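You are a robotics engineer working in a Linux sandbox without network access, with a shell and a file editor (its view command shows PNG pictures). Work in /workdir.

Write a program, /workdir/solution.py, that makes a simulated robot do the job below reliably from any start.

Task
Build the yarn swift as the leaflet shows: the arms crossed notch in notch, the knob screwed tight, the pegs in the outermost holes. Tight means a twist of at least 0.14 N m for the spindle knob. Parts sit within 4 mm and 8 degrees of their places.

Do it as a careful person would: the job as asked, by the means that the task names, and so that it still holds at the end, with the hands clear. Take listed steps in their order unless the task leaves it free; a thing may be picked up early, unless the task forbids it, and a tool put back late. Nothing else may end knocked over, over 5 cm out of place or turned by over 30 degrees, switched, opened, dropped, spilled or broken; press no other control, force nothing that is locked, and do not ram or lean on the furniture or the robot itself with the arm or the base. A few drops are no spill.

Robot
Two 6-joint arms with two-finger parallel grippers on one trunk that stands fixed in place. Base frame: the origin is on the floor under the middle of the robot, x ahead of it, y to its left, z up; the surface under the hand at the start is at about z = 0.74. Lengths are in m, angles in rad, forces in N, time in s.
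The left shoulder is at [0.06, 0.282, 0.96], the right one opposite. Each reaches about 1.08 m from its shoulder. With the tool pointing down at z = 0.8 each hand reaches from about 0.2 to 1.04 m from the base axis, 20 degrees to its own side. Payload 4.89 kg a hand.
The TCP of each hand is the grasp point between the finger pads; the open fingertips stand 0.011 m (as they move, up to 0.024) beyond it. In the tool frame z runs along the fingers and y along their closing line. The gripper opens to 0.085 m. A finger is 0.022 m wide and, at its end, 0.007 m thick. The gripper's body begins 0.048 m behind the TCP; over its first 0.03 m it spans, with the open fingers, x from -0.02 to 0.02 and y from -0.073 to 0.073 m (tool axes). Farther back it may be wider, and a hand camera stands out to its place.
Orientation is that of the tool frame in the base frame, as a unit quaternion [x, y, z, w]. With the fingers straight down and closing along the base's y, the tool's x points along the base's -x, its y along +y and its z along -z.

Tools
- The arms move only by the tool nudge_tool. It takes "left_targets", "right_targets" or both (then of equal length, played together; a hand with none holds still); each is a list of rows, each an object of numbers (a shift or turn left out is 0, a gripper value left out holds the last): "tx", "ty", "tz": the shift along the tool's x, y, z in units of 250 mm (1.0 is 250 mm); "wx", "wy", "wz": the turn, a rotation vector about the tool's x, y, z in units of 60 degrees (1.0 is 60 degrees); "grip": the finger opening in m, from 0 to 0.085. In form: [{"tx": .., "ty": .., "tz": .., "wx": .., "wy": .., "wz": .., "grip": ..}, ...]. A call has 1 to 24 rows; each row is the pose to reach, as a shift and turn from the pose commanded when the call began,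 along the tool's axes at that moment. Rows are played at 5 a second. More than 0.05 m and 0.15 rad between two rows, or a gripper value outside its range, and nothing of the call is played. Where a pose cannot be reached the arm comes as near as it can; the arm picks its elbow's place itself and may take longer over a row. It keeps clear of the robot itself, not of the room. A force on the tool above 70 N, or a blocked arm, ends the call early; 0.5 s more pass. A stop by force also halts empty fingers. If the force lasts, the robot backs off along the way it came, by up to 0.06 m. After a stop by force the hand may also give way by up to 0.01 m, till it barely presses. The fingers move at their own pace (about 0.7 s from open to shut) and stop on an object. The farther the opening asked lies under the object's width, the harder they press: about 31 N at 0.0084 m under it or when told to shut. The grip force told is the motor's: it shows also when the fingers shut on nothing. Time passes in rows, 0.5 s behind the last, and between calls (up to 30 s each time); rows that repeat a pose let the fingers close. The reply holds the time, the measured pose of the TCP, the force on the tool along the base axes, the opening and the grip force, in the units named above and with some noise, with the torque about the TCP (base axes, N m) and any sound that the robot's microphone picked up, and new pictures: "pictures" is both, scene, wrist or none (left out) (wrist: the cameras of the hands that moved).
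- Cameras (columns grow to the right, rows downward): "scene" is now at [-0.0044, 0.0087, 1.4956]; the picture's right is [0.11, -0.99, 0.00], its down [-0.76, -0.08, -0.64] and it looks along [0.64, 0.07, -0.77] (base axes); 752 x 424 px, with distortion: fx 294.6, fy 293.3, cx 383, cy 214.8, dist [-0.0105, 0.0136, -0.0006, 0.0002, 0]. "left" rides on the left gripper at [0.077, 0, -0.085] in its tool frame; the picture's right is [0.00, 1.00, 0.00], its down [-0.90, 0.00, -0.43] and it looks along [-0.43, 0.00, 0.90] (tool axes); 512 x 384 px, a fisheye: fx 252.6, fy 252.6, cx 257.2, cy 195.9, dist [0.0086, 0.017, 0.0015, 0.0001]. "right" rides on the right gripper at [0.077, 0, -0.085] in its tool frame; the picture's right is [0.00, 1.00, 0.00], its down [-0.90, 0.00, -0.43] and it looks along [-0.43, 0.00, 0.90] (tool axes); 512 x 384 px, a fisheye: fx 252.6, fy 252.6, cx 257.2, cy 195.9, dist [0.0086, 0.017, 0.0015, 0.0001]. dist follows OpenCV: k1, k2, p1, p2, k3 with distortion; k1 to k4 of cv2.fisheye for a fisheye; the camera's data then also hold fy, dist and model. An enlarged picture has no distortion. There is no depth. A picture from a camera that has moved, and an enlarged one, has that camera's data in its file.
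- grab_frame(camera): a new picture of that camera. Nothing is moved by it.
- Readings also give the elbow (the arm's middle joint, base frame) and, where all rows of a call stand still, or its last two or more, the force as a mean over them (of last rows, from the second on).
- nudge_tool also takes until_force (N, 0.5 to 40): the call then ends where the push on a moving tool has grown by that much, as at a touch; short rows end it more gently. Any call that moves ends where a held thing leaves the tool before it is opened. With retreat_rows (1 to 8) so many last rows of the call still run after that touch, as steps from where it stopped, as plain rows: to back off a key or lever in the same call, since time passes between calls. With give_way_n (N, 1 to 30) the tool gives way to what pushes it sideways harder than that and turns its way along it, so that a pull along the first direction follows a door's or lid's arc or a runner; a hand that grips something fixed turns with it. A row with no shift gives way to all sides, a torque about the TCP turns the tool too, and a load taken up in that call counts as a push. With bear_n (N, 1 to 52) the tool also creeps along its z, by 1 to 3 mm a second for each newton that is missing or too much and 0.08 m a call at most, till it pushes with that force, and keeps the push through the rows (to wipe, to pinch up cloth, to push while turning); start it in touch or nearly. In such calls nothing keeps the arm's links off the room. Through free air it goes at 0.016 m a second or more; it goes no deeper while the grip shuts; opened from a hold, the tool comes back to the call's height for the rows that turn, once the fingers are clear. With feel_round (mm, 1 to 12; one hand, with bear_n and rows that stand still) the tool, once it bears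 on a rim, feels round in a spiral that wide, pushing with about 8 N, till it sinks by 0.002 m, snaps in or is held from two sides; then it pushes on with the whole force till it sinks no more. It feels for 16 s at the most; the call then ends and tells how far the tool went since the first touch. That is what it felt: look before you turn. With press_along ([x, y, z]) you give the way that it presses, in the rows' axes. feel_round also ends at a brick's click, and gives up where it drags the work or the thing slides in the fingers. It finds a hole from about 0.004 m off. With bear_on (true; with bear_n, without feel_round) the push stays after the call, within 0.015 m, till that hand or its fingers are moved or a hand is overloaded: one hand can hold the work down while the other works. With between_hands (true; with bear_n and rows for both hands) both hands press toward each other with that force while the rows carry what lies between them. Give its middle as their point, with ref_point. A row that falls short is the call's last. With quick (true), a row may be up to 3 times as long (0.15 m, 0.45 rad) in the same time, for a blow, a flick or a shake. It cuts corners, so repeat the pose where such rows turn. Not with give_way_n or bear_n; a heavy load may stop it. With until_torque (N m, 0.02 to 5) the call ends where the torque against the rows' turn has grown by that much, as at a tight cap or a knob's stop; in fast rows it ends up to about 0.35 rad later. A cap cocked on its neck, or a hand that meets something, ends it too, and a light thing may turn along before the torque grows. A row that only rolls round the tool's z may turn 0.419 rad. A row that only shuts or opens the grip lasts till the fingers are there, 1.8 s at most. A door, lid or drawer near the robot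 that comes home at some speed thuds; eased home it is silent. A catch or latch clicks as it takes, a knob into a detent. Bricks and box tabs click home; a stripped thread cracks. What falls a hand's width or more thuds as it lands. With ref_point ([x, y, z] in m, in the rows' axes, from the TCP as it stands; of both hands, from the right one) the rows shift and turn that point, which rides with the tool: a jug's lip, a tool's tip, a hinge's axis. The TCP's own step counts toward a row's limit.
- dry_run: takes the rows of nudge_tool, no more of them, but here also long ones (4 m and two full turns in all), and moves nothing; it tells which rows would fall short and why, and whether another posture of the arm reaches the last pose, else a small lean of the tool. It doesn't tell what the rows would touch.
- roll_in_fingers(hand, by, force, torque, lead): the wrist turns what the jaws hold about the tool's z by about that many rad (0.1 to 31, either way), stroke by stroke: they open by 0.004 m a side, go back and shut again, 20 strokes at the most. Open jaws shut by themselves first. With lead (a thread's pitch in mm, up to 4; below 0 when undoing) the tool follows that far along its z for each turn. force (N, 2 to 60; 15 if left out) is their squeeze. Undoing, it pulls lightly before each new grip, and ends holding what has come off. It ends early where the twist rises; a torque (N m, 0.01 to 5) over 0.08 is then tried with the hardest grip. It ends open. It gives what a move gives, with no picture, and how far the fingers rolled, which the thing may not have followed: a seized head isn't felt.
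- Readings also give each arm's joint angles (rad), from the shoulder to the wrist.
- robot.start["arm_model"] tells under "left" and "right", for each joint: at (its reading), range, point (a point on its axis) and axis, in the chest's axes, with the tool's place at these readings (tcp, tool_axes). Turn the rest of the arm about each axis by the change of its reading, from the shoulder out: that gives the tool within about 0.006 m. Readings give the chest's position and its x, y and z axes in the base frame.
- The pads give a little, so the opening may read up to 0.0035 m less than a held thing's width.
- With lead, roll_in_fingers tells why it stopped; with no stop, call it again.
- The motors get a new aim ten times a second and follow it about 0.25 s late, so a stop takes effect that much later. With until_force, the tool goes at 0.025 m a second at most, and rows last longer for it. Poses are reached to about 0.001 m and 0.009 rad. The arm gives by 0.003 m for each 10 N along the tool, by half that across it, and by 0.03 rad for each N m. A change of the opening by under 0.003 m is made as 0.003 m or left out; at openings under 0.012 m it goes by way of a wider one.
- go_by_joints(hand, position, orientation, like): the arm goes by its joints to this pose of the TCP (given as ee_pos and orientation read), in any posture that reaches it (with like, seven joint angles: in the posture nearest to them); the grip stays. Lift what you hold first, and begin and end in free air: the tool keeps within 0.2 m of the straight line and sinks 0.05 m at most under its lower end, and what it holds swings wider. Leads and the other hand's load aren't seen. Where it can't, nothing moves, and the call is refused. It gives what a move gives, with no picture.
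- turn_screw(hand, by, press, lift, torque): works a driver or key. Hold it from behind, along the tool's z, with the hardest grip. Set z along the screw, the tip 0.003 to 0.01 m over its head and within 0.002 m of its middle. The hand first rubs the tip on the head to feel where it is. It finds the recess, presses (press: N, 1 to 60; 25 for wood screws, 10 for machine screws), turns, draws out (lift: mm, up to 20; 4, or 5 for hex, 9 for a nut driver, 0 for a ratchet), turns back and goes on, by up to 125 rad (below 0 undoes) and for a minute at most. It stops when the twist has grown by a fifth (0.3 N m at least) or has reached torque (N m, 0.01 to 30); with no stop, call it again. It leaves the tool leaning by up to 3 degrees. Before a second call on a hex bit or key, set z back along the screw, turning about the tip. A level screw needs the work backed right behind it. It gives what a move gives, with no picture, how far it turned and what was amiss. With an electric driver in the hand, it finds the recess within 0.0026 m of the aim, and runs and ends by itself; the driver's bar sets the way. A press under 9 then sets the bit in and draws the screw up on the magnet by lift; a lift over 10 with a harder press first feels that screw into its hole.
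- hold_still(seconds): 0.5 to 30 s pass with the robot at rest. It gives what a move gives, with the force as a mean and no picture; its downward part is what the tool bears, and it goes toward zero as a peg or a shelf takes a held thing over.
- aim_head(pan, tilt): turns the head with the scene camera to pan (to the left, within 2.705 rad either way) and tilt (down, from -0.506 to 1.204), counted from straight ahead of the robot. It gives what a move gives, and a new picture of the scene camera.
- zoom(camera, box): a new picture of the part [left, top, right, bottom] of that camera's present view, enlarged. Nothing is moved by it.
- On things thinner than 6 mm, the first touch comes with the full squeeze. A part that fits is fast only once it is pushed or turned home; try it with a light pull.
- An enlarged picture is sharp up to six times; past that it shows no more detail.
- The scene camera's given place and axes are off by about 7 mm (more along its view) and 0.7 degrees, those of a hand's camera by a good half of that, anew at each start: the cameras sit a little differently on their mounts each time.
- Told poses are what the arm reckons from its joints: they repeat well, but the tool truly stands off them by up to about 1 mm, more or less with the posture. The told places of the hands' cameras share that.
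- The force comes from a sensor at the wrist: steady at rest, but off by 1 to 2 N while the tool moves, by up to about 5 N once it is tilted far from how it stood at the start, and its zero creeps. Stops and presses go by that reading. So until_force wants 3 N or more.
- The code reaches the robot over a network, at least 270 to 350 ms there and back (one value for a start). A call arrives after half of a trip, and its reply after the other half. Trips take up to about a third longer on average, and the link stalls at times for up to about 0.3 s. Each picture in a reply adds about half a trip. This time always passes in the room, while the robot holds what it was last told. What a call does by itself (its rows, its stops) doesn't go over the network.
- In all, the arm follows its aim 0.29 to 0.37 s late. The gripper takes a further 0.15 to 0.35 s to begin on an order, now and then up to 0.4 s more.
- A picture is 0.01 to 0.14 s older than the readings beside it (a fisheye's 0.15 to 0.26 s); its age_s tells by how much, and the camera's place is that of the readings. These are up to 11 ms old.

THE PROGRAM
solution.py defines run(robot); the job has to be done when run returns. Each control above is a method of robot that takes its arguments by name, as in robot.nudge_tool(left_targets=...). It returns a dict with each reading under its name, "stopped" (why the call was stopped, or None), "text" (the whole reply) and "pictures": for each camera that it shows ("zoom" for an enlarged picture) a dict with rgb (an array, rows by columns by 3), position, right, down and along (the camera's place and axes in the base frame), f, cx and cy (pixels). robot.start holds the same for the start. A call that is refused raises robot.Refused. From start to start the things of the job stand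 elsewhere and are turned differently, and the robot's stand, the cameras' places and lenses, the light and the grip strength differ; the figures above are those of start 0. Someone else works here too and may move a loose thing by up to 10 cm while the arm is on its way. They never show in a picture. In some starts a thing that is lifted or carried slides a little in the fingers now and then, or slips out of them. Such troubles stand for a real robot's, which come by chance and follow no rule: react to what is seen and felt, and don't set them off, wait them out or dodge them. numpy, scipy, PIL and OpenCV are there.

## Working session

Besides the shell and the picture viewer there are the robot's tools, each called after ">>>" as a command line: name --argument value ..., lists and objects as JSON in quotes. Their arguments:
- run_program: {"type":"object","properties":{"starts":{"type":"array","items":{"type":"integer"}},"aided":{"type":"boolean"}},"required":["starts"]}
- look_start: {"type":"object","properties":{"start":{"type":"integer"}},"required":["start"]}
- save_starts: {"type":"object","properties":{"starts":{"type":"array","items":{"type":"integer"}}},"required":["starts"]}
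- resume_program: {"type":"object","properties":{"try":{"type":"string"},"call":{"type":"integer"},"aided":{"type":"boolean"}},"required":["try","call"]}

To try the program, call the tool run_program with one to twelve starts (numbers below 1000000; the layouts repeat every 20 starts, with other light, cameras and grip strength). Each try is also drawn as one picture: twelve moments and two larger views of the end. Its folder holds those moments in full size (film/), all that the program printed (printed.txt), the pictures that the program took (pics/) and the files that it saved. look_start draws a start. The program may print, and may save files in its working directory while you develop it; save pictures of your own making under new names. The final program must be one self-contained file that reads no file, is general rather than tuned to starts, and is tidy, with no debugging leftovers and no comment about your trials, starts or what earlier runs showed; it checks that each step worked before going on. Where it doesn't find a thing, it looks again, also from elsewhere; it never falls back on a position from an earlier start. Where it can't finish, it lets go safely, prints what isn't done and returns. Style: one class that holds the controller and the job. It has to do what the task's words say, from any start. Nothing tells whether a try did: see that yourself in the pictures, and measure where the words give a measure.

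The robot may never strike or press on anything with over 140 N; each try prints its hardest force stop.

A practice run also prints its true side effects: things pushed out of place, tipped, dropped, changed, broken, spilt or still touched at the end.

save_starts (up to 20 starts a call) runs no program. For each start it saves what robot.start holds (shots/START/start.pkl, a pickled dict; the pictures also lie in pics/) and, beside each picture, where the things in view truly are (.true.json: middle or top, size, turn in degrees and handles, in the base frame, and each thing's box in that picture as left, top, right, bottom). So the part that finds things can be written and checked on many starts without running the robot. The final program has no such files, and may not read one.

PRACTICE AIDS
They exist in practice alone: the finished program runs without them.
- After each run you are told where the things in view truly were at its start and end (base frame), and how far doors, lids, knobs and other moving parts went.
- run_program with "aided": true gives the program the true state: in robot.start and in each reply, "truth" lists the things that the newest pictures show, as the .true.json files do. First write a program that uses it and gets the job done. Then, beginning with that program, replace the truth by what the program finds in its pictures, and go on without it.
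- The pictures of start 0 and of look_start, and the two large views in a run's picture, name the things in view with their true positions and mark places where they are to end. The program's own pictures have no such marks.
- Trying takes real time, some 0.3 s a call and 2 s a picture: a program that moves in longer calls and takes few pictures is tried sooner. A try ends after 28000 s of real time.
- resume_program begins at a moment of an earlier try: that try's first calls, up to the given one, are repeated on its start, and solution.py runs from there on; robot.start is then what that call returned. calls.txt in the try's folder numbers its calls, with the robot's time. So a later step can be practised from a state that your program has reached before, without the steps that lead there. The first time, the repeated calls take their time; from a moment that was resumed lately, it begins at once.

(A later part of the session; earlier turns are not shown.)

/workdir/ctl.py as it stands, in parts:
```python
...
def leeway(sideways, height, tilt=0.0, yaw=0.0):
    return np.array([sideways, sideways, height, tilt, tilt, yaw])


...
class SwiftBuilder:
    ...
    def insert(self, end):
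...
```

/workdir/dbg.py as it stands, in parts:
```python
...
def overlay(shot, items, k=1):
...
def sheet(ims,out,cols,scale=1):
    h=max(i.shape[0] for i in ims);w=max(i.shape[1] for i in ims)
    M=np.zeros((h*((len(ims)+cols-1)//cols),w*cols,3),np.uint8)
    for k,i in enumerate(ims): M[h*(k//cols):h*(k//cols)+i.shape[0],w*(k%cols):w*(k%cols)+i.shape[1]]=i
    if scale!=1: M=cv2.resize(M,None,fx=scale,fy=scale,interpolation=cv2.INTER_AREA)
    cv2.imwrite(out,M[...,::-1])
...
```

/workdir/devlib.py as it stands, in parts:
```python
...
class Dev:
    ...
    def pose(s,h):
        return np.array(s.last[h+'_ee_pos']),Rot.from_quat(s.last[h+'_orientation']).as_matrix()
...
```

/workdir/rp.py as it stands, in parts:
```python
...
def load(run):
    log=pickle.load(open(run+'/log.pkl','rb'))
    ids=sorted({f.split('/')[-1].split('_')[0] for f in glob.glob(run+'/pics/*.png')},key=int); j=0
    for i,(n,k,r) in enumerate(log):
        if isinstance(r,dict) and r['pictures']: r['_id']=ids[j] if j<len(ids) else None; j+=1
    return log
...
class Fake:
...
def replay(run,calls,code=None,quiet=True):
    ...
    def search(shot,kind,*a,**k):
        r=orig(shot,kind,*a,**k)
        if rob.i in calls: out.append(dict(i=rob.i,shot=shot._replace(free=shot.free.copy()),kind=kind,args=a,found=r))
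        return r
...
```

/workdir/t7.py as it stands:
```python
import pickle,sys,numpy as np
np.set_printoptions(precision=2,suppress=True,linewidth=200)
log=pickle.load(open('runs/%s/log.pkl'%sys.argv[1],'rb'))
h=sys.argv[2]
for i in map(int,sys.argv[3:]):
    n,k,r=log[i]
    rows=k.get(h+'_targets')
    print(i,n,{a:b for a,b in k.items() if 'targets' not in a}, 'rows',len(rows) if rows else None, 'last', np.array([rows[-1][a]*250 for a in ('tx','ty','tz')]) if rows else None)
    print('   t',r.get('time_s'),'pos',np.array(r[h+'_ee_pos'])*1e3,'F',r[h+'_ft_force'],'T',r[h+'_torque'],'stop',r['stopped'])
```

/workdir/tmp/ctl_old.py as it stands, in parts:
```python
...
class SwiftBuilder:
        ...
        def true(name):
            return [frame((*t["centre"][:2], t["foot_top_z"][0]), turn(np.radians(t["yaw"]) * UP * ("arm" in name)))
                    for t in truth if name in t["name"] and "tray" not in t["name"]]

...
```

```bash
cd /workdir; grep -v "checked\|^  " runs/009_start7/printed.txt | cut -c1-200 | head -60; ls runs/009_start7 runs/009_start7/film; for s in 0 15; do echo == $s; grep "inserted\|TROUBLE\|Trouble\|twist\|rolled\|resync" runs/009_start$s/printed.txt | cut -c1-160; done
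```

```text
#1 spot <[618.3  -95.78 740.14] ax [-0. -0.] h 0.0 s 0.60>
#16 mount [  -2.75   -1.91   -1.85    2.1     4.36    5.3   609.72 -111.78  739.72] [0.3  0.11 0.33 0.2  0.28 0.2  0.27]
#31 mount [   2.16   -2.48   -4.79    5.54   -0.58    2.41  609.86 -111.66  739.61] [0.33 0.15 0.29 0.13 0.2  0.11 0.15]
#55 arm lower arm <[ 419.89 -111.4   752.93] ax [0. 0.] h -91.6 s 0.80>
#56 arm upper arm <[ 470.02 -112.62  752.38] ax [-0.  0.] h 88.3 s 0.90>
#56 stock [] 
#59 room column 0.0 0.0 12.00000000000001
#62 pick column <[458.48 181.42 744.67] ax [-0. -0.] h -0.0 s 0.93> [ 0.08 -0.12  0.33]
#65 gripped 0.04 [0.4, 0.0, 1.2] [ 0.73  0.06 -0.46  0.    2.   -2.  ]
#68 in hand column <[ 627.03 -111.66  874.04] ax [-3.56  0.86] h -0.1 s 0.89> change [-0.47  0.14  0.26 -0.6  -3.22 -0.  ] open 0.0396
#68 target tip <[ 609.78 -111.78  853.73] ax [ 0. -0.] h -0.0 s 0.82> [0.06 0.   0.01]
#70 inserted 0.21363436026633487 [0.3, -0.2, 1.0] [0.0, 0.02, 0.0]
#73 sits column <[ 610.05 -111.06  762.38] ax [-1.25  0.15] h -90.0 s 0.85> [0.33 0.72 0.66]
#75 room ring 0.0 0.0 12.00000000000001
#78 pick ring <[452.5  281.23 745.15] ax [-0. -0.] h -0.0 s 0.88> [-0.25 -0.28  0.53]
#81 gripped 0.0481 [0.3, 0.3, 0.5] [-0.55 -0.15  0.11 -2.    2.    0.  ]
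#84 in hand ring <[ 630.76 -111.74  873.19] ax [-10.26  -0.71] h -0.1 s 0.94> change [  0.27   0.04  -0.46   0.7  -10.54   0.  ] open 0.0481
#84 target tip <[ 609.94 -111.59  853.75] ax [0. 0.] h -0.0 s 0.80> [0.22 0.19 0.03]
#86 inserted -0.1259338360405371 [0.2, 0.4, 0.7] [-0.07, 0.01, 0.01]
#89 sits ring <[ 609.83 -111.63  807.07] ax [-3.93  0.67] h -90.0 s 0.71> [0.12 0.16 0.35]
#97 pick lower arm <[ 419.93 -111.13  753.39] ax [0. 0.] h -91.7 s 0.71> [0.04 0.27 0.46]
#100 gripped 0.0259 [0.4, 0.4, 1.3] [-0.51 -0.15 -0.25  0.    0.   -3.39]
#101 TEXT nudge_tool stopped in row 5 (left hand): the held thing left the tool; the commanded pose is now the measured one
#101 resync [ 0.6   0.15 -0.27  0.   -0.   -3.39] [ 418.95 -145.72  892.01]
Trouble with the lower arm: stopped in row 5 (left hand): the held thing left the tool; the commanded pose is now the measured one
#101 TROUBLE
#108 foot <[ 609.29 -112.34  739.69] ax [ 0. -0.] h -0.0 s 0.75>
#111 sits lower arm <[ 605.51 -111.83  813.81] ax [-2.09  2.05] h -88.9 s 0.10> [-4.21 -0.05 -0.91]
Stopped: no loose lower arm is to be seen. Not done: lower arm, upper arm, collar, knob, tightening the knob, pegs, rollers.
real 570 cpu 85
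runs/009_start7:
calls.txt
film
film.png
log.pkl
pics
printed.txt
solution.py

runs/009_start7/film:
00_0s.png
01_20s.png
02_40s.png
03_69s.png
04_88s.png
05_114s.png
06_138s.png
07_178s.png
08_213s.png
09_268s.png
10_317s.png
11_380s.png
== 0
#70 inserted 0.3885057026808969 [-0.2, -0.5, 1.9] [0.07, -0.01, 0.01]
#86 inserted 0.3304524658583885 [-0.2, -0.7, 1.1] [0.07, -0.02, 0.03]
#105 inserted 0.31319954893727076 [-0.2, -0.2, 1.3] [0.02, 0.0, 0.01]
#123 inserted -0.04502636292491591 [-0.8, -0.6, 1.3] [0.1, -0.06, 0.02]
#140 inserted 0.59431413834099 [-0.2, 0.1, 1.0] [-0.03, -0.04, 0.01]
#156 inserted 0.48334439253083783 [0.2, 0.2, 1.1] [-0.03, 0.03, 0.0]
#164 TEXT roll_in_fingers fingers rolled: 17.802 | strokes: 7
#164 rolled 106.79045853797564 None
#165 TEXT roll_in_fingers fingers rolled: 15.708 | strokes: 6
#165 rolled 104.19045853797549 None
#166 TEXT roll_in_fingers fingers rolled: 4.014 | strokes: 4 | stopped: the twist at the wrist rose to the torque asked for
#166 rolled 103.79045853797552 the twist at the wrist rose to the torque asked for
#168 twist 0.17
#169 twist 0.15
#170 twist 0.2
#189 inserted -1.1758218658438624 [-0.2, -0.1, 0.6] [-0.02, -0.02, 0.01]
#206 inserted -0.679736037181855 [0.2, 0.6, 0.6] [-0.1, 0.01, 0.0]
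#224 inserted 6.683212447704312 [0.1, -0.5, 2.7] [0.08, 0.02, 0.03]
#230 inserted -0.8074551059842339 [1.2, -0.3, 0.5] [0.04, -0.01, 0.03]
#247 inserted -0.8609900678198112 [0.1, 0.0, 0.6] [0.02, 0.03, 0.02]
#265 inserted -0.5470004693096664 [0.3, -0.1, 0.2] [0.04, 0.04, 0.04]
#281 inserted -0.37431557665701387 [0.6, -0.3, 0.4] [0.05, 0.06, 0.03]
#298 inserted 0.49970385286368657 [0.5, 0.0, 0.8] [-0.02, 0.07, 0.01]
#314 inserted -0.34711011017596327 [0.0, -0.2, 1.2] [0.0, -0.01, 0.02]
== 15
#74 inserted 0.16755490408515428 [0.1, -0.2, 0.7] [0.0, 0.0, 0.02]
#90 inserted 0.2935264724411857 [-0.3, -0.1, 0.6] [0.04, -0.08, 0.01]
#109 inserted 0.3594127915603762 [0.0, -0.1, 0.8] [0.02, 0.0, 0.0]
#127 inserted -1.0068889951647675 [0.0, -0.1, 2.8] [0.07, 0.0, 0.0]
#145 inserted 7.977361442127684 [0.0, 0.7, -0.3] [-0.09, 0.02, 0.03]
#150 inserted 0.5739897436496388 [0.3, 1.1, 0.7] [-0.16, 0.06, 0.01]
#166 inserted 3.5525672443145195 [0.2, 1.0, 0.3] [-0.15, 0.04, 0.01]
#171 inserted 0.758440497385493 [0.4, 0.8, -0.3] [-0.06, 0.04, 0.0]
#179 TEXT roll_in_fingers fingers rolled: 17.802 | strokes: 7
#179 rolled 106.76893065888594 None
#180 TEXT roll_in_fingers fingers rolled: 15.708 | strokes: 6
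#180 rolled 104.168930658886 None
#181 TEXT roll_in_fingers fingers rolled: 4.067 | strokes: 4 | stopped: the twist at the wrist rose to the torque asked for
#181 rolled 103.96893065888602 the twist at the wrist rose to the torque asked for
#183 twist 0.16999999999999998
#184 twist 0.18
#185 twist 0.21
#204 inserted -1.1261094049752618 [0.4, 0.5, 0.2] [-0.09, 0.05, 0.0]
#221 inserted -0.7877743369824053 [0.5, 0.3, 0.0] [-0.04, 0.07, 0.01]
#239 inserted -0.8698323814678721 [0.1, -0.4, -0.2] [0.05, 0.01, 0.01]
#256 inserted -0.7359932146351333 [-0.1, -0.2, 0.1] [0.05, -0.03, 0.0]
#274 inserted -0.9766350817507208 [0.1, -0.1, 0.0] [0.03, 0.0, 0.02]
#290 inserted -0.722626999341891 [-0.2, -0.3, -0.1] [0.04, -0.02, 0.02]
#307 inserted -0.3405240131978404 [0.3, 0.4, -0.4] [-0.07, 0.03, -0.01]
#323 inserted -0.824123392513143 [0.3, 0.4, -0.1] [-0.08, 0.02, 0.0]
```

```bash
cd /workdir; sed -n '98,112p' runs/009_start7/calls.txt | cut -c1-200; python3 t7.py 009_start7 left 99 100 101 102; python3 - <<'E'
import pickle,sys
sys.path.insert(0,'/workdir')
import rp
log=rp.load('/workdir/runs/009_start7')
print([(i,r['_id'],list(r['pictures'])) for i,(n,k,r) in enumerate(log) if isinstance(r,dict) and r['pictures'] and 95<i<120])
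print(log[101][1])
E
cat mont.py dbg.py
```

```text
98 206.1 s nudge_tool
99 209.0 s nudge_tool
100 211.0 s nudge_tool
101 212.7 s nudge_tool
102 214.8 s nudge_tool
103 219.6 s nudge_tool
104 220.0 s zoom
105 222.8 s zoom
106 223.4 s grab_frame
107 226.7 s nudge_tool
108 227.1 s grab_frame
109 229.8 s nudge_tool
110 231.2 s nudge_tool
111 231.6 s zoom
112 233.5 s nudge_tool
99 nudge_tool {'until_force': 5.0} rows 9 last [-0.    0.   19.77]
   t 209.0 pos [ 418.9 -146.4  779.2] F [0.3, -0.3, 0.3] T [0.03, 0.01, 0.02] stop None
100 nudge_tool {} rows 2 last [0. 0. 0.]
   t 211.0 pos [ 418.9 -146.5  779.3] F [0.4, 0.4, 1.3] T [0.07, 0.04, 0.01] stop None
101 nudge_tool {} rows 5 last [   0.      0.   -112.58]
   t 212.7 pos [ 419.1 -145.6  891.9] F [0.2, -0.1, -0.4] T [0.0, 0.02, -0.02] stop stopped in row 5 (left hand): the held thing left the tool; the commanded pose is now the measured one
102 nudge_tool {} rows 2 last [0. 0. 0.]
   t 214.8 pos [ 418.9 -145.9  892.1] F [0.3, -0.3, -0.3] T [0.03, 0.02, -0.01] stop None
[(97, '123', ['zoom']), (104, '131', ['zoom']), (105, '132', ['zoom']), (106, '133', ['left']), (108, '136', ['left']), (111, '139', ['zoom']), (114, '142', ['zoom']), (115, '143', ['zoom']), (116, '145', ['left']), (118, '147', ['zoom']), (119, '148', ['zoom'])]
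{'left_targets': [{'tx': 0.0, 'ty': 0.0, 'tz': -0.07036264872432203, 'wx': -3.6727257702720733e-35, 'wy': 2.6219852179215875e-34, 'wz': -2.19886795939481e-19}, {'tx': 0.0, 'ty': 0.0, 'tz': -0.2251604759178305, 'wx': -1.1752722464870635e-34, 'wy': 8.39035269734908e-34, 'wz': -7.036377470063392e-19}, {'tx': 0.0, 'ty': 0.0, 'tz': -0.379958303111339, 'wx': -1.9832719159469197e-34, 'wy': 1.4158720176776573e-33, 'wz': -1.1873886980731974e-18}, {'tx': 0.0, 'ty': 0.0, 'tz': -0.450320951835661, 'wx': -2.350544492974127e-34, 'wy': 1.678070539469816e-33, 'wz': -1.4072754940126785e-18}, {'tx': 0.0, 'ty': 0.0, 'tz': -0.450320951835661, 'wx': -2.350544492974127e-34, 'wy': 1.678070539469816e-33, 'wz': -1.4072754940126785e-18}]}
import sys
from PIL import Image
def mont(files, out, cols=2, scale=1.0):
    ims=[Image.open(f).convert('RGB') for f in files]
    ims=[i.resize((int(i.width*scale),int(i.height*scale)),Image.LANCZOS) for i in ims]
    w=max(i.width for i in ims);h=max(i.height for i in ims)
    rows=(len(ims)+cols-1)//cols
    M=Image.new('RGB',(w*cols,h*rows))
    for k,i in enumerate(ims): M.paste(i,((k%cols)*w,(k//cols)*h))
    M.save(out)
if __name__=='__main__':
    mont(sys.argv[4:],sys.argv[1],int(sys.argv[2]),float(sys.argv[3]))
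from vis import *
import vis
def overlay(shot, items, k=1):
    im=shot.rgb.copy(); im[shot.free==0]=(im[shot.free==0]*0.6+[0,0,90]).astype(np.uint8)
    im=cv2.resize(im,None,fx=k,fy=k,interpolation=cv2.INTER_CUBIC)
    for kind,pose in items:
        p,t=outline(shot,kind,pose); px,n,u=image_edges(shot,p,t); o,c=nearest_edges(shot,px,n,1.5)
        for q,a,b,us in zip(px,o,c,u):
            if not us: continue
            x,y=((q+.5)*k-.5).round().astype(int)
            im[max(y,0):y+1+(k>1),max(x,0):x+1+(k>1)]=(0,255,0) if abs(a)<1 and b>.4 else (255,0,255)
    return im
def sheet(ims,out,cols,scale=1):
    h=max(i.shape[0] for i in ims);w=max(i.shape[1] for i in ims)
    M=np.zeros((h*((len(ims)+cols-1)//cols),w*cols,3),np.uint8)
    for k,i in enumerate(ims): M[h*(k//cols):h*(k//cols)+i.shape[0],w*(k%cols):w*(k%cols)+i.shape[1]]=i
    if scale!=1: M=cv2.resize(M,None,fx=scale,fy=scale,interpolation=cv2.INTER_AREA)
    cv2.imwrite(out,M[...,::-1])
def plain(pic):
    A=Rotation.from_matrix(np.array([pic['right'],pic['down'],pic['along']]).T).as_matrix()
    return Shot(pic['rgb'],*edge_maps(pic['rgb']),np.ones(pic['rgb'].shape[:2],np.uint8),frame(pic['position'],A),np.array([pic['f'],pic.get('fy',pic['f'])]),np.array([pic['cx'],pic['cy']]),np.array(pic['dist']) if pic.get('model')=='fisheye' else None)
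```

View /workdir/runs/009_start7/film.png

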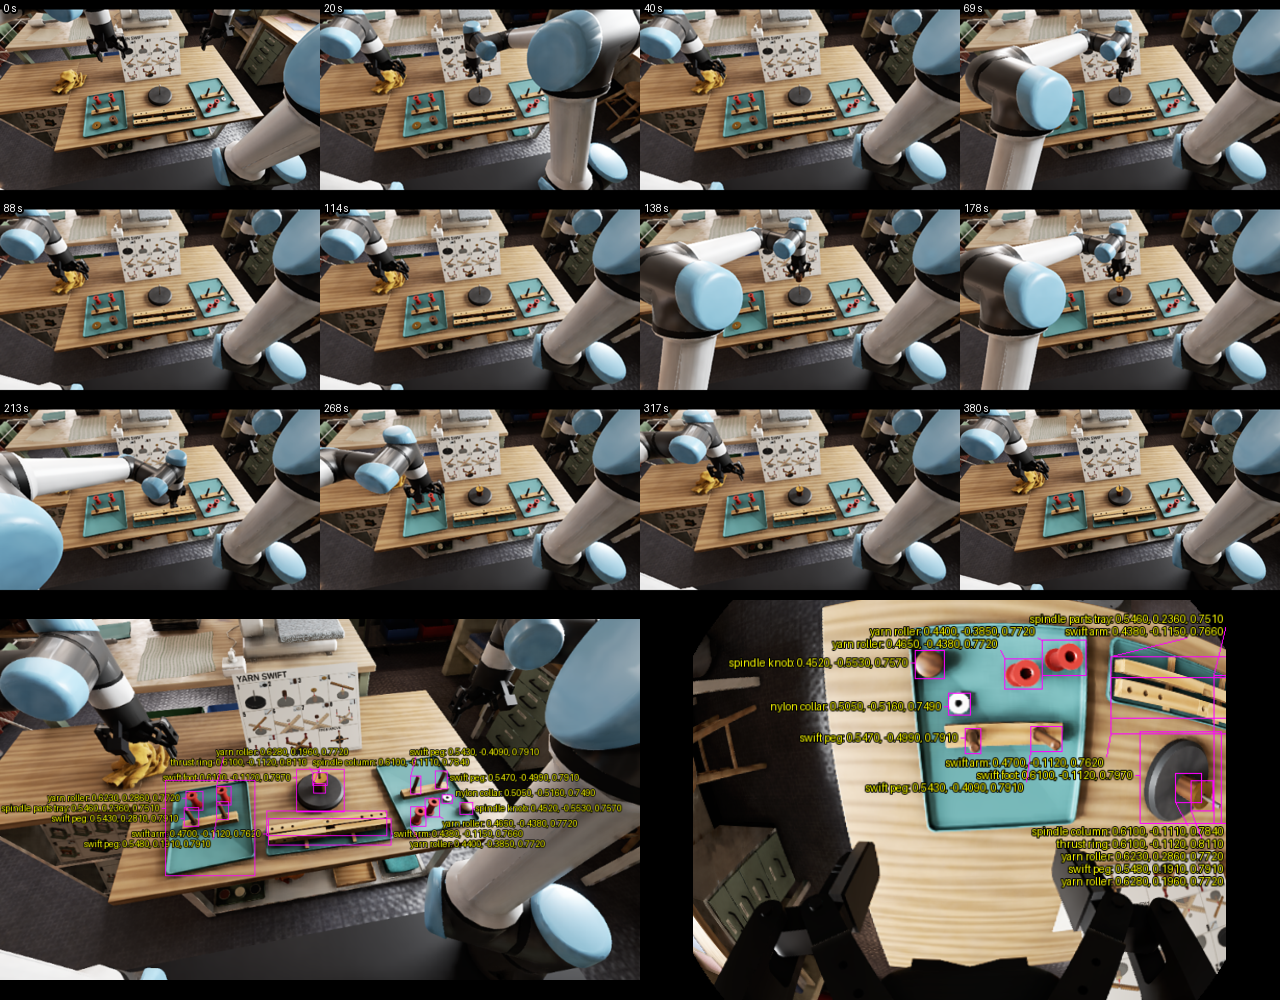

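```bash
cd /workdir; python3 mont.py tmp/a.png 2 1.4 runs/009_start7/pics/131_zoom.png runs/009_start7/pics/133_left.png runs/009_start7/pics/136_left.png runs/009_start7/pics/123_zoom.png
```

```text
(no output)
```

View /workdir/tmp/a.png

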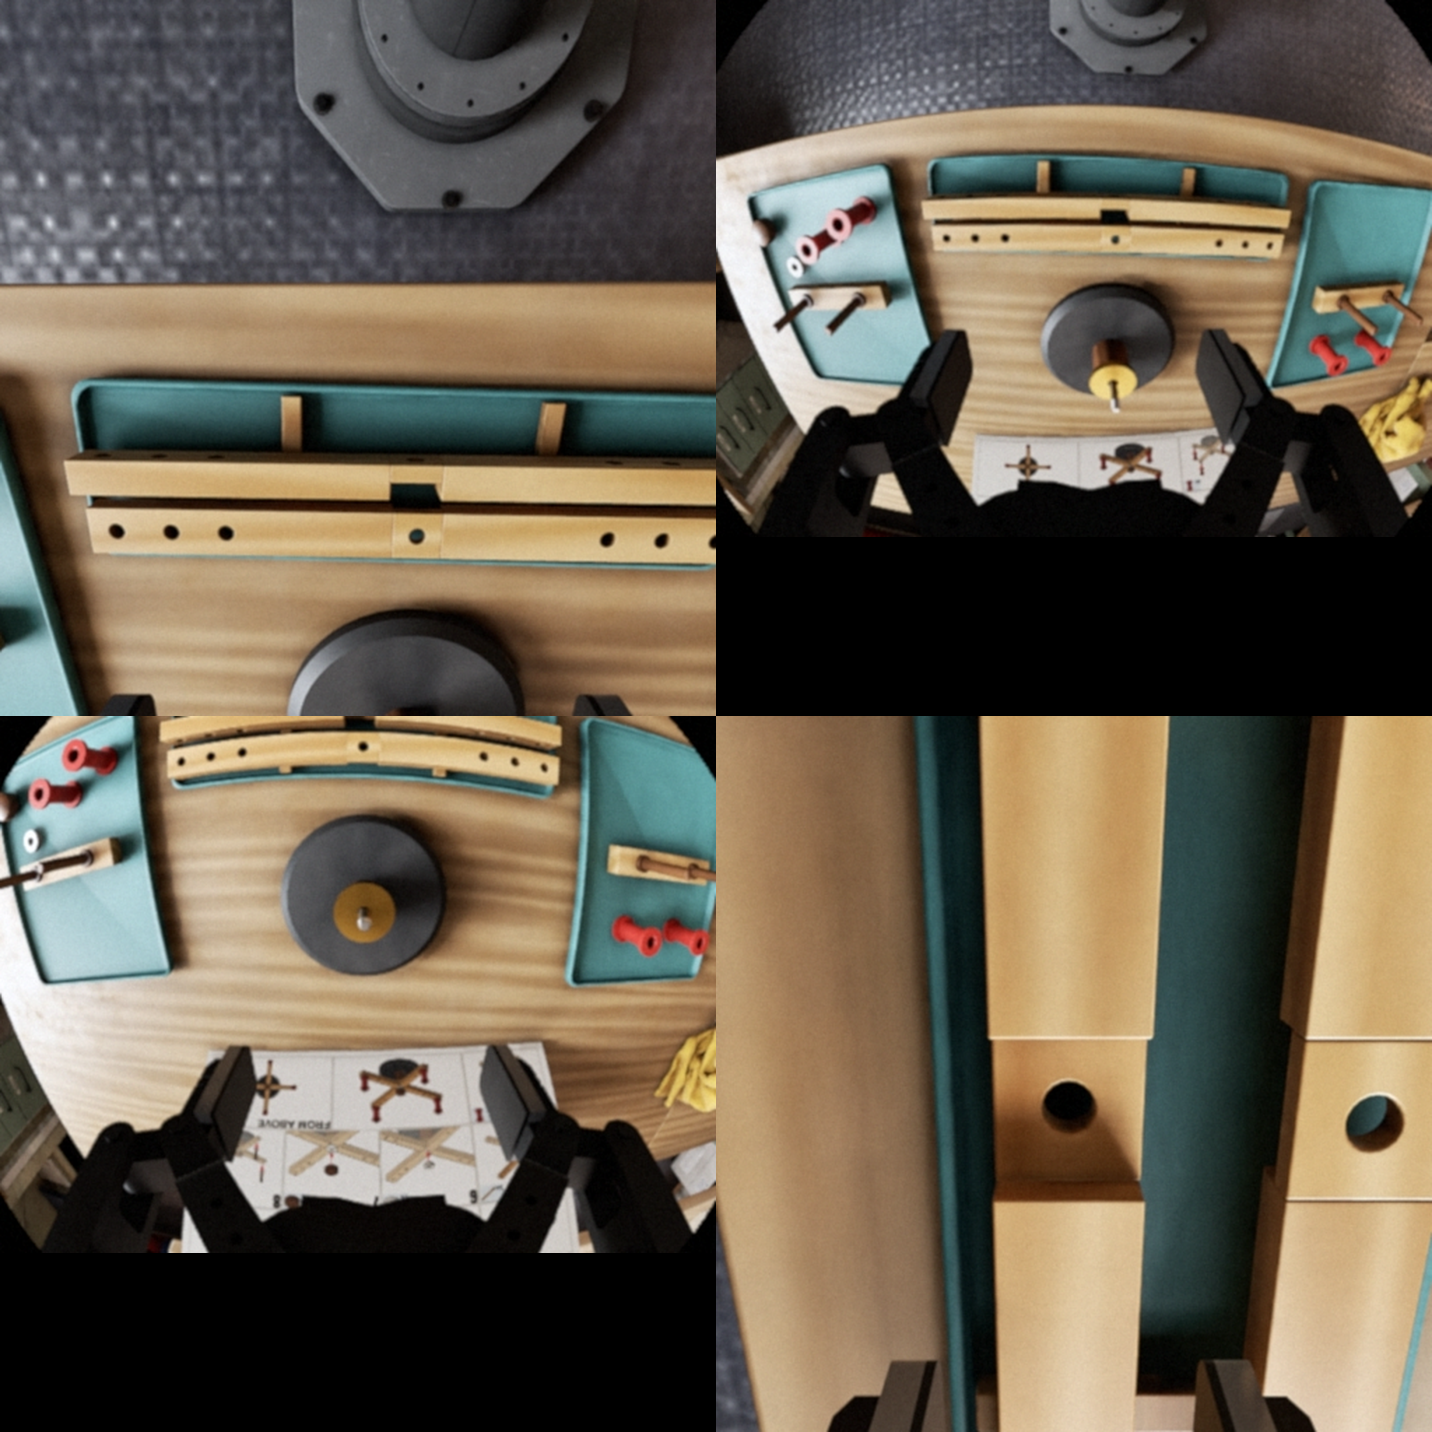

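```bash
cd /workdir; cat > t8.py <<'E'
import rp, numpy as np, dbg, cv2
np.set_printoptions(precision=2,suppress=True,linewidth=200)
m,out=rp.replay('runs/009_start8',{196,214,232,270,308,346,384})
dbg.outline=m.outline
ims=[]
for o in out:
    if o['kind']!='peg': continue
    prior=o['args'][0]
    for tilt in (0.04,0.002):
        f=m.search(o['shot'],'peg',prior,0.006,m.leeway(0.003,0.003,tilt))[0]
        print(o['i'],tilt,(f.pose[:3,3]-prior[:3,3])*1e3,(f.pose[:2,2]-prior[:2,2])*1e3,round(f.support,2))
        if o['i'] in(196,232): ims.append(dbg.overlay(o['shot'],[('peg',f.pose)],2))
dbg.sheet(ims,'tmp/a.png',2,0.7)
E
python3 t8.py
```

```text
Trouble with the peg: the peg does not go home
Trouble with the peg: the peg does not go home
Trouble with the peg: the peg does not go home
Trouble with the peg: the peg does not go home
196 0.04 [ 0.09 -0.1  -0.13] [2.14 4.43] 0.7
196 0.002 [0.12 0.03 0.04] [-0.03  0.14] 0.68
196 0.04 [ 0.27 -1.47  0.05] [-1.48 14.81] 0.12
196 0.002 [-3.9   3.76 -3.16] [-0.15  0.11] 0.15
196 0.04 [-2.84  0.15 -1.82] [-16.63  -1.93] 0.26
196 0.002 [-3.3   0.12 -1.92] [-0.05 -0.02] 0.28
196 0.04 [-4.12  0.02 -1.38] [-25.09   1.52] 0.66
196 0.002 [-4.66  0.04 -1.36] [-0.06  0.01] 0.61
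196 0.04 [ 0.09 -0.1  -0.13] [2.14 4.43] 0.7
196 0.002 [0.12 0.03 0.04] [-0.03  0.14] 0.68
196 0.04 [ 5.58 -0.04  0.3 ] [-26.12   2.01] 0.58
196 0.002 [ 4.95 -0.    0.49] [0.03 0.01] 0.54
196 0.04 [ 6.32 -0.05  0.92] [-0.11  7.96] 0.31
196 0.002 [6.36 0.22 0.82] [-0.    0.01] 0.29
196 0.04 [-0.11 -0.78  1.05] [15.77 -5.68] 0.23
196 0.002 [ 0.02 -0.92  0.68] [ 0.03 -0.09] 0.19
196 0.04 [ 1.74 -0.36  1.13] [21.75 10.47] 0.08
196 0.002 [-4.73 -0.17 -2.57] [-0.08 -0.01] 0.15
196 0.04 [-6.34  0.69 -0.32] [24.95 -5.05] 0.4
196 0.002 [-5.69  0.56 -2.83] [-0.08 -0.03] 0.47
196 0.04 [-2.82  0.26 -0.15] [-5.07  2.32] 0.53
196 0.002 [-2.39  0.42 -1.18] [0.01 0.08] 0.57
196 0.04 [3.55 0.57 2.63] [-13.87  -3.09] 0.57
196 0.002 [0.59 0.23 4.5 ] [0.26 0.28] 0.64
196 0.04 [7.79 0.25 0.87] [-42.83   0.28] 0.64
196 0.002 [3.68 0.17 1.73] [0.04 0.05] 0.45
196 0.04 [3.38 0.25 1.5 ] [ 25.07 -18.58] 0.23
196 0.002 [ 4.11 -0.51  1.97] [ 0.04 -0.01] 0.21
196 0.04 [ 1.36 -3.15  1.41] [ 6.55 34.5 ] 0.18
196 0.002 [-5.2  -5.85 -1.75] [-0.02 -0.11] 0.19
196 0.04 [-3.87  1.5  -2.03] [-25.55  12.7 ] 0.3
196 0.002 [-4.45  1.9  -2.02] [-0.03  0.07] 0.28
196 0.04 [-4.82  0.65 -1.59] [-9.02 -1.52] 0.49
196 0.002 [-5.14  0.6  -1.37] [-0.05 -0.07] 0.49
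196 0.04 [-1.27  0.57  0.86] [11.8   0.35] 0.59
196 0.002 [-1.18  0.57  1.19] [-0.01 -0.03] 0.58
196 0.04 [2.73 0.14 3.08] [22.18 14.64] 0.57
196 0.002 [3.43 0.5  2.68] [0.04 0.01] 0.57
196 0.04 [ 5.14 -0.04  2.12] [16.9   3.18] 0.39
196 0.002 [4.76 0.14 4.15] [0.18 0.16] 0.39
196 0.04 [ 2.71 -4.04  1.14] [ 15.89 -44.57] 0.15
196 0.002 [-3.89 -5.93 -1.  ] [-0.04 -0.12] 0.17
196 0.04 [-4.12 -5.33 -1.22] [-10.04 -29.33] 0.21
196 0.002 [-4.14 -5.89 -1.1 ] [-0.02 -0.1 ] 0.23
214 0.04 [ 0.3  -0.26 -0.31] [-0.45  7.26] 0.75
214 0.002 [ 0.37 -0.09 -0.38] [-0.02  0.13] 0.71
232 0.04 [ 0.75 -0.01 -0.6 ] [18.79  1.3 ] 0.71
232 0.002 [0.7  0.02 0.1 ] [0.02 0.18] 0.63
270 0.04 [ 0.42 -0.16 -0.63] [15.28  0.62] 0.72
270 0.002 [ 0.33 -0.17 -0.03] [0.03 0.07] 0.68
308 0.04 [ 0.52 -0.23 -0.9 ] [17.78 -0.62] 0.72
308 0.002 [ 0.34 -0.3  -0.16] [-0.01 -0.13] 0.67
346 0.04 [ 0.34  0.2  -0.54] [19.02  1.15] 0.7
346 0.002 [0.23 0.19 0.16] [ 0.   -0.02] 0.66
346 0.04 [-3.59  0.54 -2.26] [ 2.19 -2.77] 0.24
346 0.002 [-3.54  0.44 -2.18] [ 0.01 -0.04] 0.22
346 0.04 [-3.74  0.23  0.69] [3.44 1.07] 0.4
346 0.002 [-3.81  0.28  0.88] [ 0.04 -0.02] 0.41
346 0.04 [-2.96  0.37 -2.76] [ 9.75 -2.84] 0.52
346 0.002 [-3.25  0.21 -2.18] [-0.03 -0.09] 0.56
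346 0.04 [ 0.34  0.2  -0.54] [19.02  1.15] 0.7
346 0.002 [0.23 0.19 0.16] [ 0.   -0.02] 0.66
346 0.04 [4.4  0.12 0.52] [16.43  3.43] 0.57
346 0.002 [4.31 0.19 1.16] [0.01 0.07] 0.57
346 0.04 [ 2.99 -0.58  1.24] [ 9.6  15.21] 0.3
346 0.002 [3.   0.04 1.54] [0.02 0.04] 0.29
346 0.04 [ 2.02 -0.9   1.13] [ 5.62 17.91] 0.23
346 0.002 [ 2.09 -0.07  1.13] [0.01 0.03] 0.18
346 0.04 [2.26 0.9  1.27] [11.21 -2.82] 0.23
346 0.002 [2.31 0.81 1.79] [ 0.04 -0.01] 0.24
346 0.04 [-2.61  0.2  -0.81] [-11.33   2.75] 0.39
346 0.002 [-2.63  0.33 -1.08] [-0.03  0.06] 0.35
346 0.04 [-2.4   0.33 -0.89] [-3.71 -1.72] 0.53
346 0.002 [-2.42  0.26 -1.  ] [-0.02 -0.03] 0.53
346 0.04 [0.15 0.25 1.69] [25.55  0.21] 0.66
346 0.002 [0.87 0.26 1.37] [ 0.02 -0.02] 0.55
346 0.04 [5.04 0.18 2.85] [-12.14   2.02] 0.68
346 0.002 [4.86 0.24 2.69] [-0.    0.03] 0.68
346 0.04 [4.6  0.08 1.37] [18.21  3.31] 0.35
346 0.002 [4.57 0.19 1.93] [0.03 0.01] 0.36
346 0.04 [-2.45  0.39 -1.73] [-2.26 -8.48] 0.23
346 0.002 [2.22 3.55 1.71] [0.03 0.07] 0.2
346 0.04 [-3.9   0.63 -3.2 ] [-18.78  -4.14] 0.32
346 0.002 [-4.47  0.43 -3.14] [-0.06 -0.06] 0.32
346 0.04 [-3.3   0.01 -2.15] [-20.28   5.67] 0.52
346 0.002 [-3.73  0.28 -2.18] [-0.05  0.1 ] 0.48
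346 0.04 [-1.96 -0.09  1.19] [-11.89   7.08] 0.46
346 0.002 [-2.46  0.24  1.46] [-0.04  0.04] 0.51
346 0.04 [ 0.39 -0.17  3.6 ] [23.66 10.64] 0.54
346 0.002 [0.36 0.23 4.27] [0.03 0.01] 0.55
346 0.04 [ 1.97 -0.03  1.67] [7.56 6.09] 0.44
346 0.002 [2.22 0.23 1.78] [0.01 0.05] 0.42
346 0.04 [ 1.39 -0.17 -0.19] [12.23  7.58] 0.21
346 0.002 [ 1.55  0.21 -0.01] [ 0.02 -0.04] 0.22
346 0.04 [-1.95  0.32 -1.42] [-4.6  -5.21] 0.25
346 0.002 [-1.7   0.09 -1.88] [-0.02 -0.16] 0.26
384 0.04 [ 0.75  0.15 -1.1 ] [20.25  3.85] 0.7
384 0.002 [ 0.62  0.23 -0.31] [-0.02  0.21] 0.66
```

View /workdir/tmp/a.png

```text
read_image /workdir/tmp/a.png failed: ret.returncode=1, ret.stderr=b'convert: the picture is 1434x16486 pixels; each side may be at most 4096\n'
```

```bash
cd /workdir; cat > t8.py <<'E'
import rp, numpy as np, dbg, cv2
np.set_printoptions(precision=2,suppress=True,linewidth=200)
m,out=rp.replay('runs/009_start8',{196,232})
dbg.outline=m.outline
ims=[];done=set()
for o in list(out):
    if o['kind']!='peg' or o['i'] in done: continue
    done.add(o['i'])
    prior=o['args'][0]
    for tilt in (0.04,0.002):
        f=m.search(o['shot'],'peg',prior,0.006,m.leeway(0.003,0.003,tilt))[0]
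        ims.append(dbg.overlay(o['shot'],[('peg',f.pose)],2))
dbg.sheet(ims,'tmp/a.png',2,0.7)
E
python3 t8.py
```

```text
(no output)
```

View /workdir/tmp/a.png

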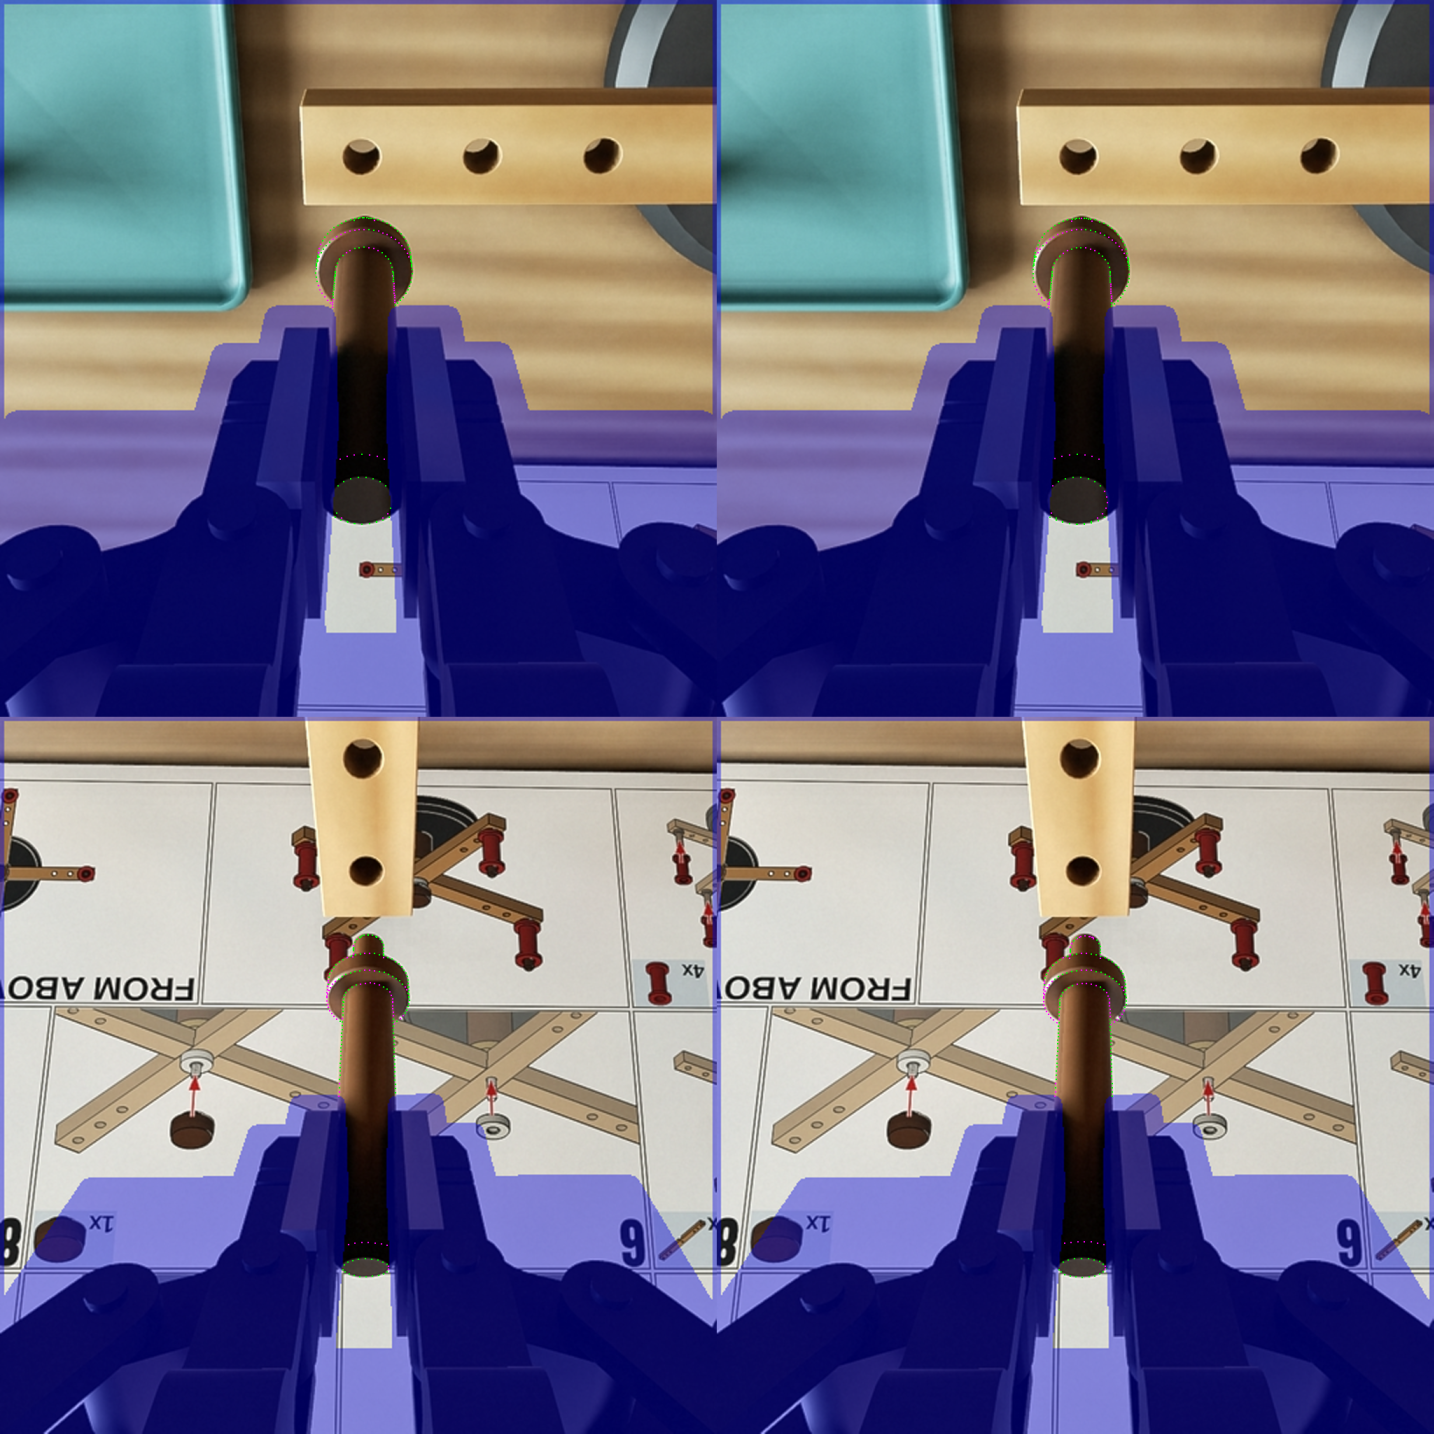

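```bash
cd /workdir; python3 - <<'E'
import json,glob
for s in range(20):
    f=glob.glob(f'shots/{s}/pics/*scene*.true.json')
    t=json.load(open(f[0]))
    if s==0: print(json.dumps(t)[:1500])
    th=t if isinstance(t,list) else t.get('things',t)
    for o in th:
        if 'foot' in o['name']: print(s,o.get('middle'))
E
grep -n "room peg\|inserted\|in hand peg" runs/009_start0/printed.txt | sed -n 7,22p | cut -c1-180
```

```text
{"time_s": 0.0, "things": [{"name": "swift foot", "centre": [0.66, 0.088, 0.797], "size": [0.16, 0.16, 0.114], "yaw": -90.0, "tilt": 0, "foot_top_z": [0.74, 0.854], "box": [357, 188, 404, 230]}, {"name": "spindle column", "centre": [0.521, 0.422, 0.767], "size": [0.04, 0.04, 0.045], "yaw": -101.0, "tilt": 0, "foot_top_z": [0.745, 0.79], "box": [261, 221, 278, 240]}, {"name": "thrust ring", "centre": [0.541, 0.52, 0.749], "size": [0.048, 0.048, 0.008], "yaw": -101.0, "tilt": 0, "foot_top_z": [0.745, 0.753], "box": [236, 220, 253, 234]}, {"name": "nylon collar", "centre": [0.537, -0.332, 0.749], "size": [0.028, 0.028, 0.008], "yaw": -180.0, "tilt": 0, "foot_top_z": [0.745, 0.753], "box": [508, 247, 518, 256]}, {"name": "swift arm", "centre": [0.459, 0.085, 0.762], "size": [0.36, 0.026, 0.018], "yaw": -87.0, "tilt": 0, "foot_top_z": [0.753, 0.771], "box": [312, 250, 436, 266]}, {"name": "swift arm", "centre": [0.509, 0.088, 0.762], "size": [0.36, 0.026, 0.018], "yaw": -87.0, "tilt": 180, "foot_top_z": [0.753, 0.771], "box": [315, 237, 435, 252]}, {"name": "swift peg", "centre": [0.628, 0.498, 0.791], "size": [0.02, 0.02, 0.088], "yaw": -101.0, "tilt": 0, "foot_top_z": [0.747, 0.835], "box": [251, 189, 263, 207]}, {"name": "yarn roller", "centre": [0.707, 0.482, 0.772], "size": [0.032, 0.032, 0.054], "yaw": -101.0, "tilt": 0, "foot_top_z": [0.745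, 0.799], "box": [265, 179, 278, 196]}, {"name": "swift peg", "centre": [0.611, 0.41, 0.791], "size": [0.02, 0.02, 0.088], "yaw": -101.0
0 None
1 None
2 None
92:#177 room peg 0.0 0.0 12.00000000000001
95:#187 in hand peg <[670.41 -77.05 852.36] ax [ 2.16 -2.54] h 0.0 s 0.69> change [ 0.74 -0.43 -0.41  2.72  2.85 -0.  ] open 0.012
97:#189 inserted -1.1758218658438624 [-0.2, -0.1, 0.6] [-0.02, -0.02, 0.01]
99:#194 room peg 0.0 0.0 12.00000000000001
102:#204 in hand peg <[505.09  88.71 851.86] ax [ 0.45 -1.44] h -0.1 s 0.59> change [ 0.83  0.26 -0.78 -0.54 -1.45  0.  ] open 0.012
104:#206 inserted -0.679736037181855 [0.2, 0.6, 0.6] [-0.1, 0.01, 0.0]
106:#212 room peg 0.0 0.0 12.00000000000001
109:#222 in hand peg <[834.95  87.5  850.49] ax [22.48  1.98] h 0.0 s 0.71> change [ 1.12  0.04 -2.72 -2.94 22.45 -0.02] open 0.0115
111:#224 inserted 6.683212447704312 [0.1, -0.5, 2.7] [0.08, 0.02, 0.03]
112:#228 in hand peg <[833.83  87.88 852.94] ax [-3.06 -1.8 ] h 0.0 s 0.69> change [-0.16  0.07  0.42  1.23 -3.09  0.  ] open 0.0115
114:#230 inserted -0.8074551059842339 [1.2, -0.3, 0.5] [0.04, -0.01, 0.03]
116:#235 room peg 0.0 0.0 12.00000000000001
119:#245 in hand peg <[669.06 252.69 853.18] ax [-2.37  6.49] h 0.1 s 0.71> change [-0.14 -0.11  0.15 -7.07 -0.05  0.02] open 0.0115
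121:#247 inserted -0.8609900678198112 [0.1, 0.0, 0.6] [0.02, 0.03, 0.02]
130:#265 inserted -0.5470004693096664 [0.3, -0.1, 0.2] [0.04, 0.04, 0.04]
137:#281 inserted -0.37431557665701387 [0.6, -0.3, 0.4] [0.05, 0.06, 0.03]Traceback (most recent call last):
  File "<stdin>", line 4, in <module>
IndexError: list index out of range
```

```bash
cd /workdir; python3 - <<'E'
import json,glob
for s in range(20):
    f=glob.glob(f'shots/{s}/pics/*scene*.true.json')
    if not f: f=glob.glob(f'shots/{s}/**/*scene*.true.json',recursive=True)
    if not f: print(s,'none',glob.glob(f'shots/{s}/*')); continue
    t=json.load(open(f[0]))
    for o in t['things']:
        if 'foot' in o['name']: print(s,o['centre'])
E
ls shots
```

```text
0 [0.66, 0.088, 0.797]
1 [0.56, -0.012, 0.797]
2 [0.61, 0.088, 0.797]
3 none ['shots/3/start.pkl', 'shots/3/pics']
4 [0.61, 0.088, 0.797]
5 [0.61, -0.062, 0.797]
6 [0.66, -0.062, 0.797]
7 [0.61, -0.112, 0.797]
8 [0.76, 0.038, 0.797]
9 [0.76, -0.012, 0.797]
10 [0.66, 0.038, 0.797]
11 [0.61, 0.088, 0.797]
12 [0.61, -0.012, 0.797]
13 [0.66, -0.062, 0.797]
14 [0.61, 0.088, 0.797]
15 [0.56, -0.012, 0.797]
16 none ['shots/16/start.pkl', 'shots/16/pics']
17 [0.71, -0.012, 0.797]
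18 none ['shots/18/start.pkl', 'shots/18/pics']
19 none ['shots/19/start.pkl', 'shots/19/pics']
0
1
10
11
12
13
14
15
16
17
18
19
2
3
4
5
6
7
8
9
```

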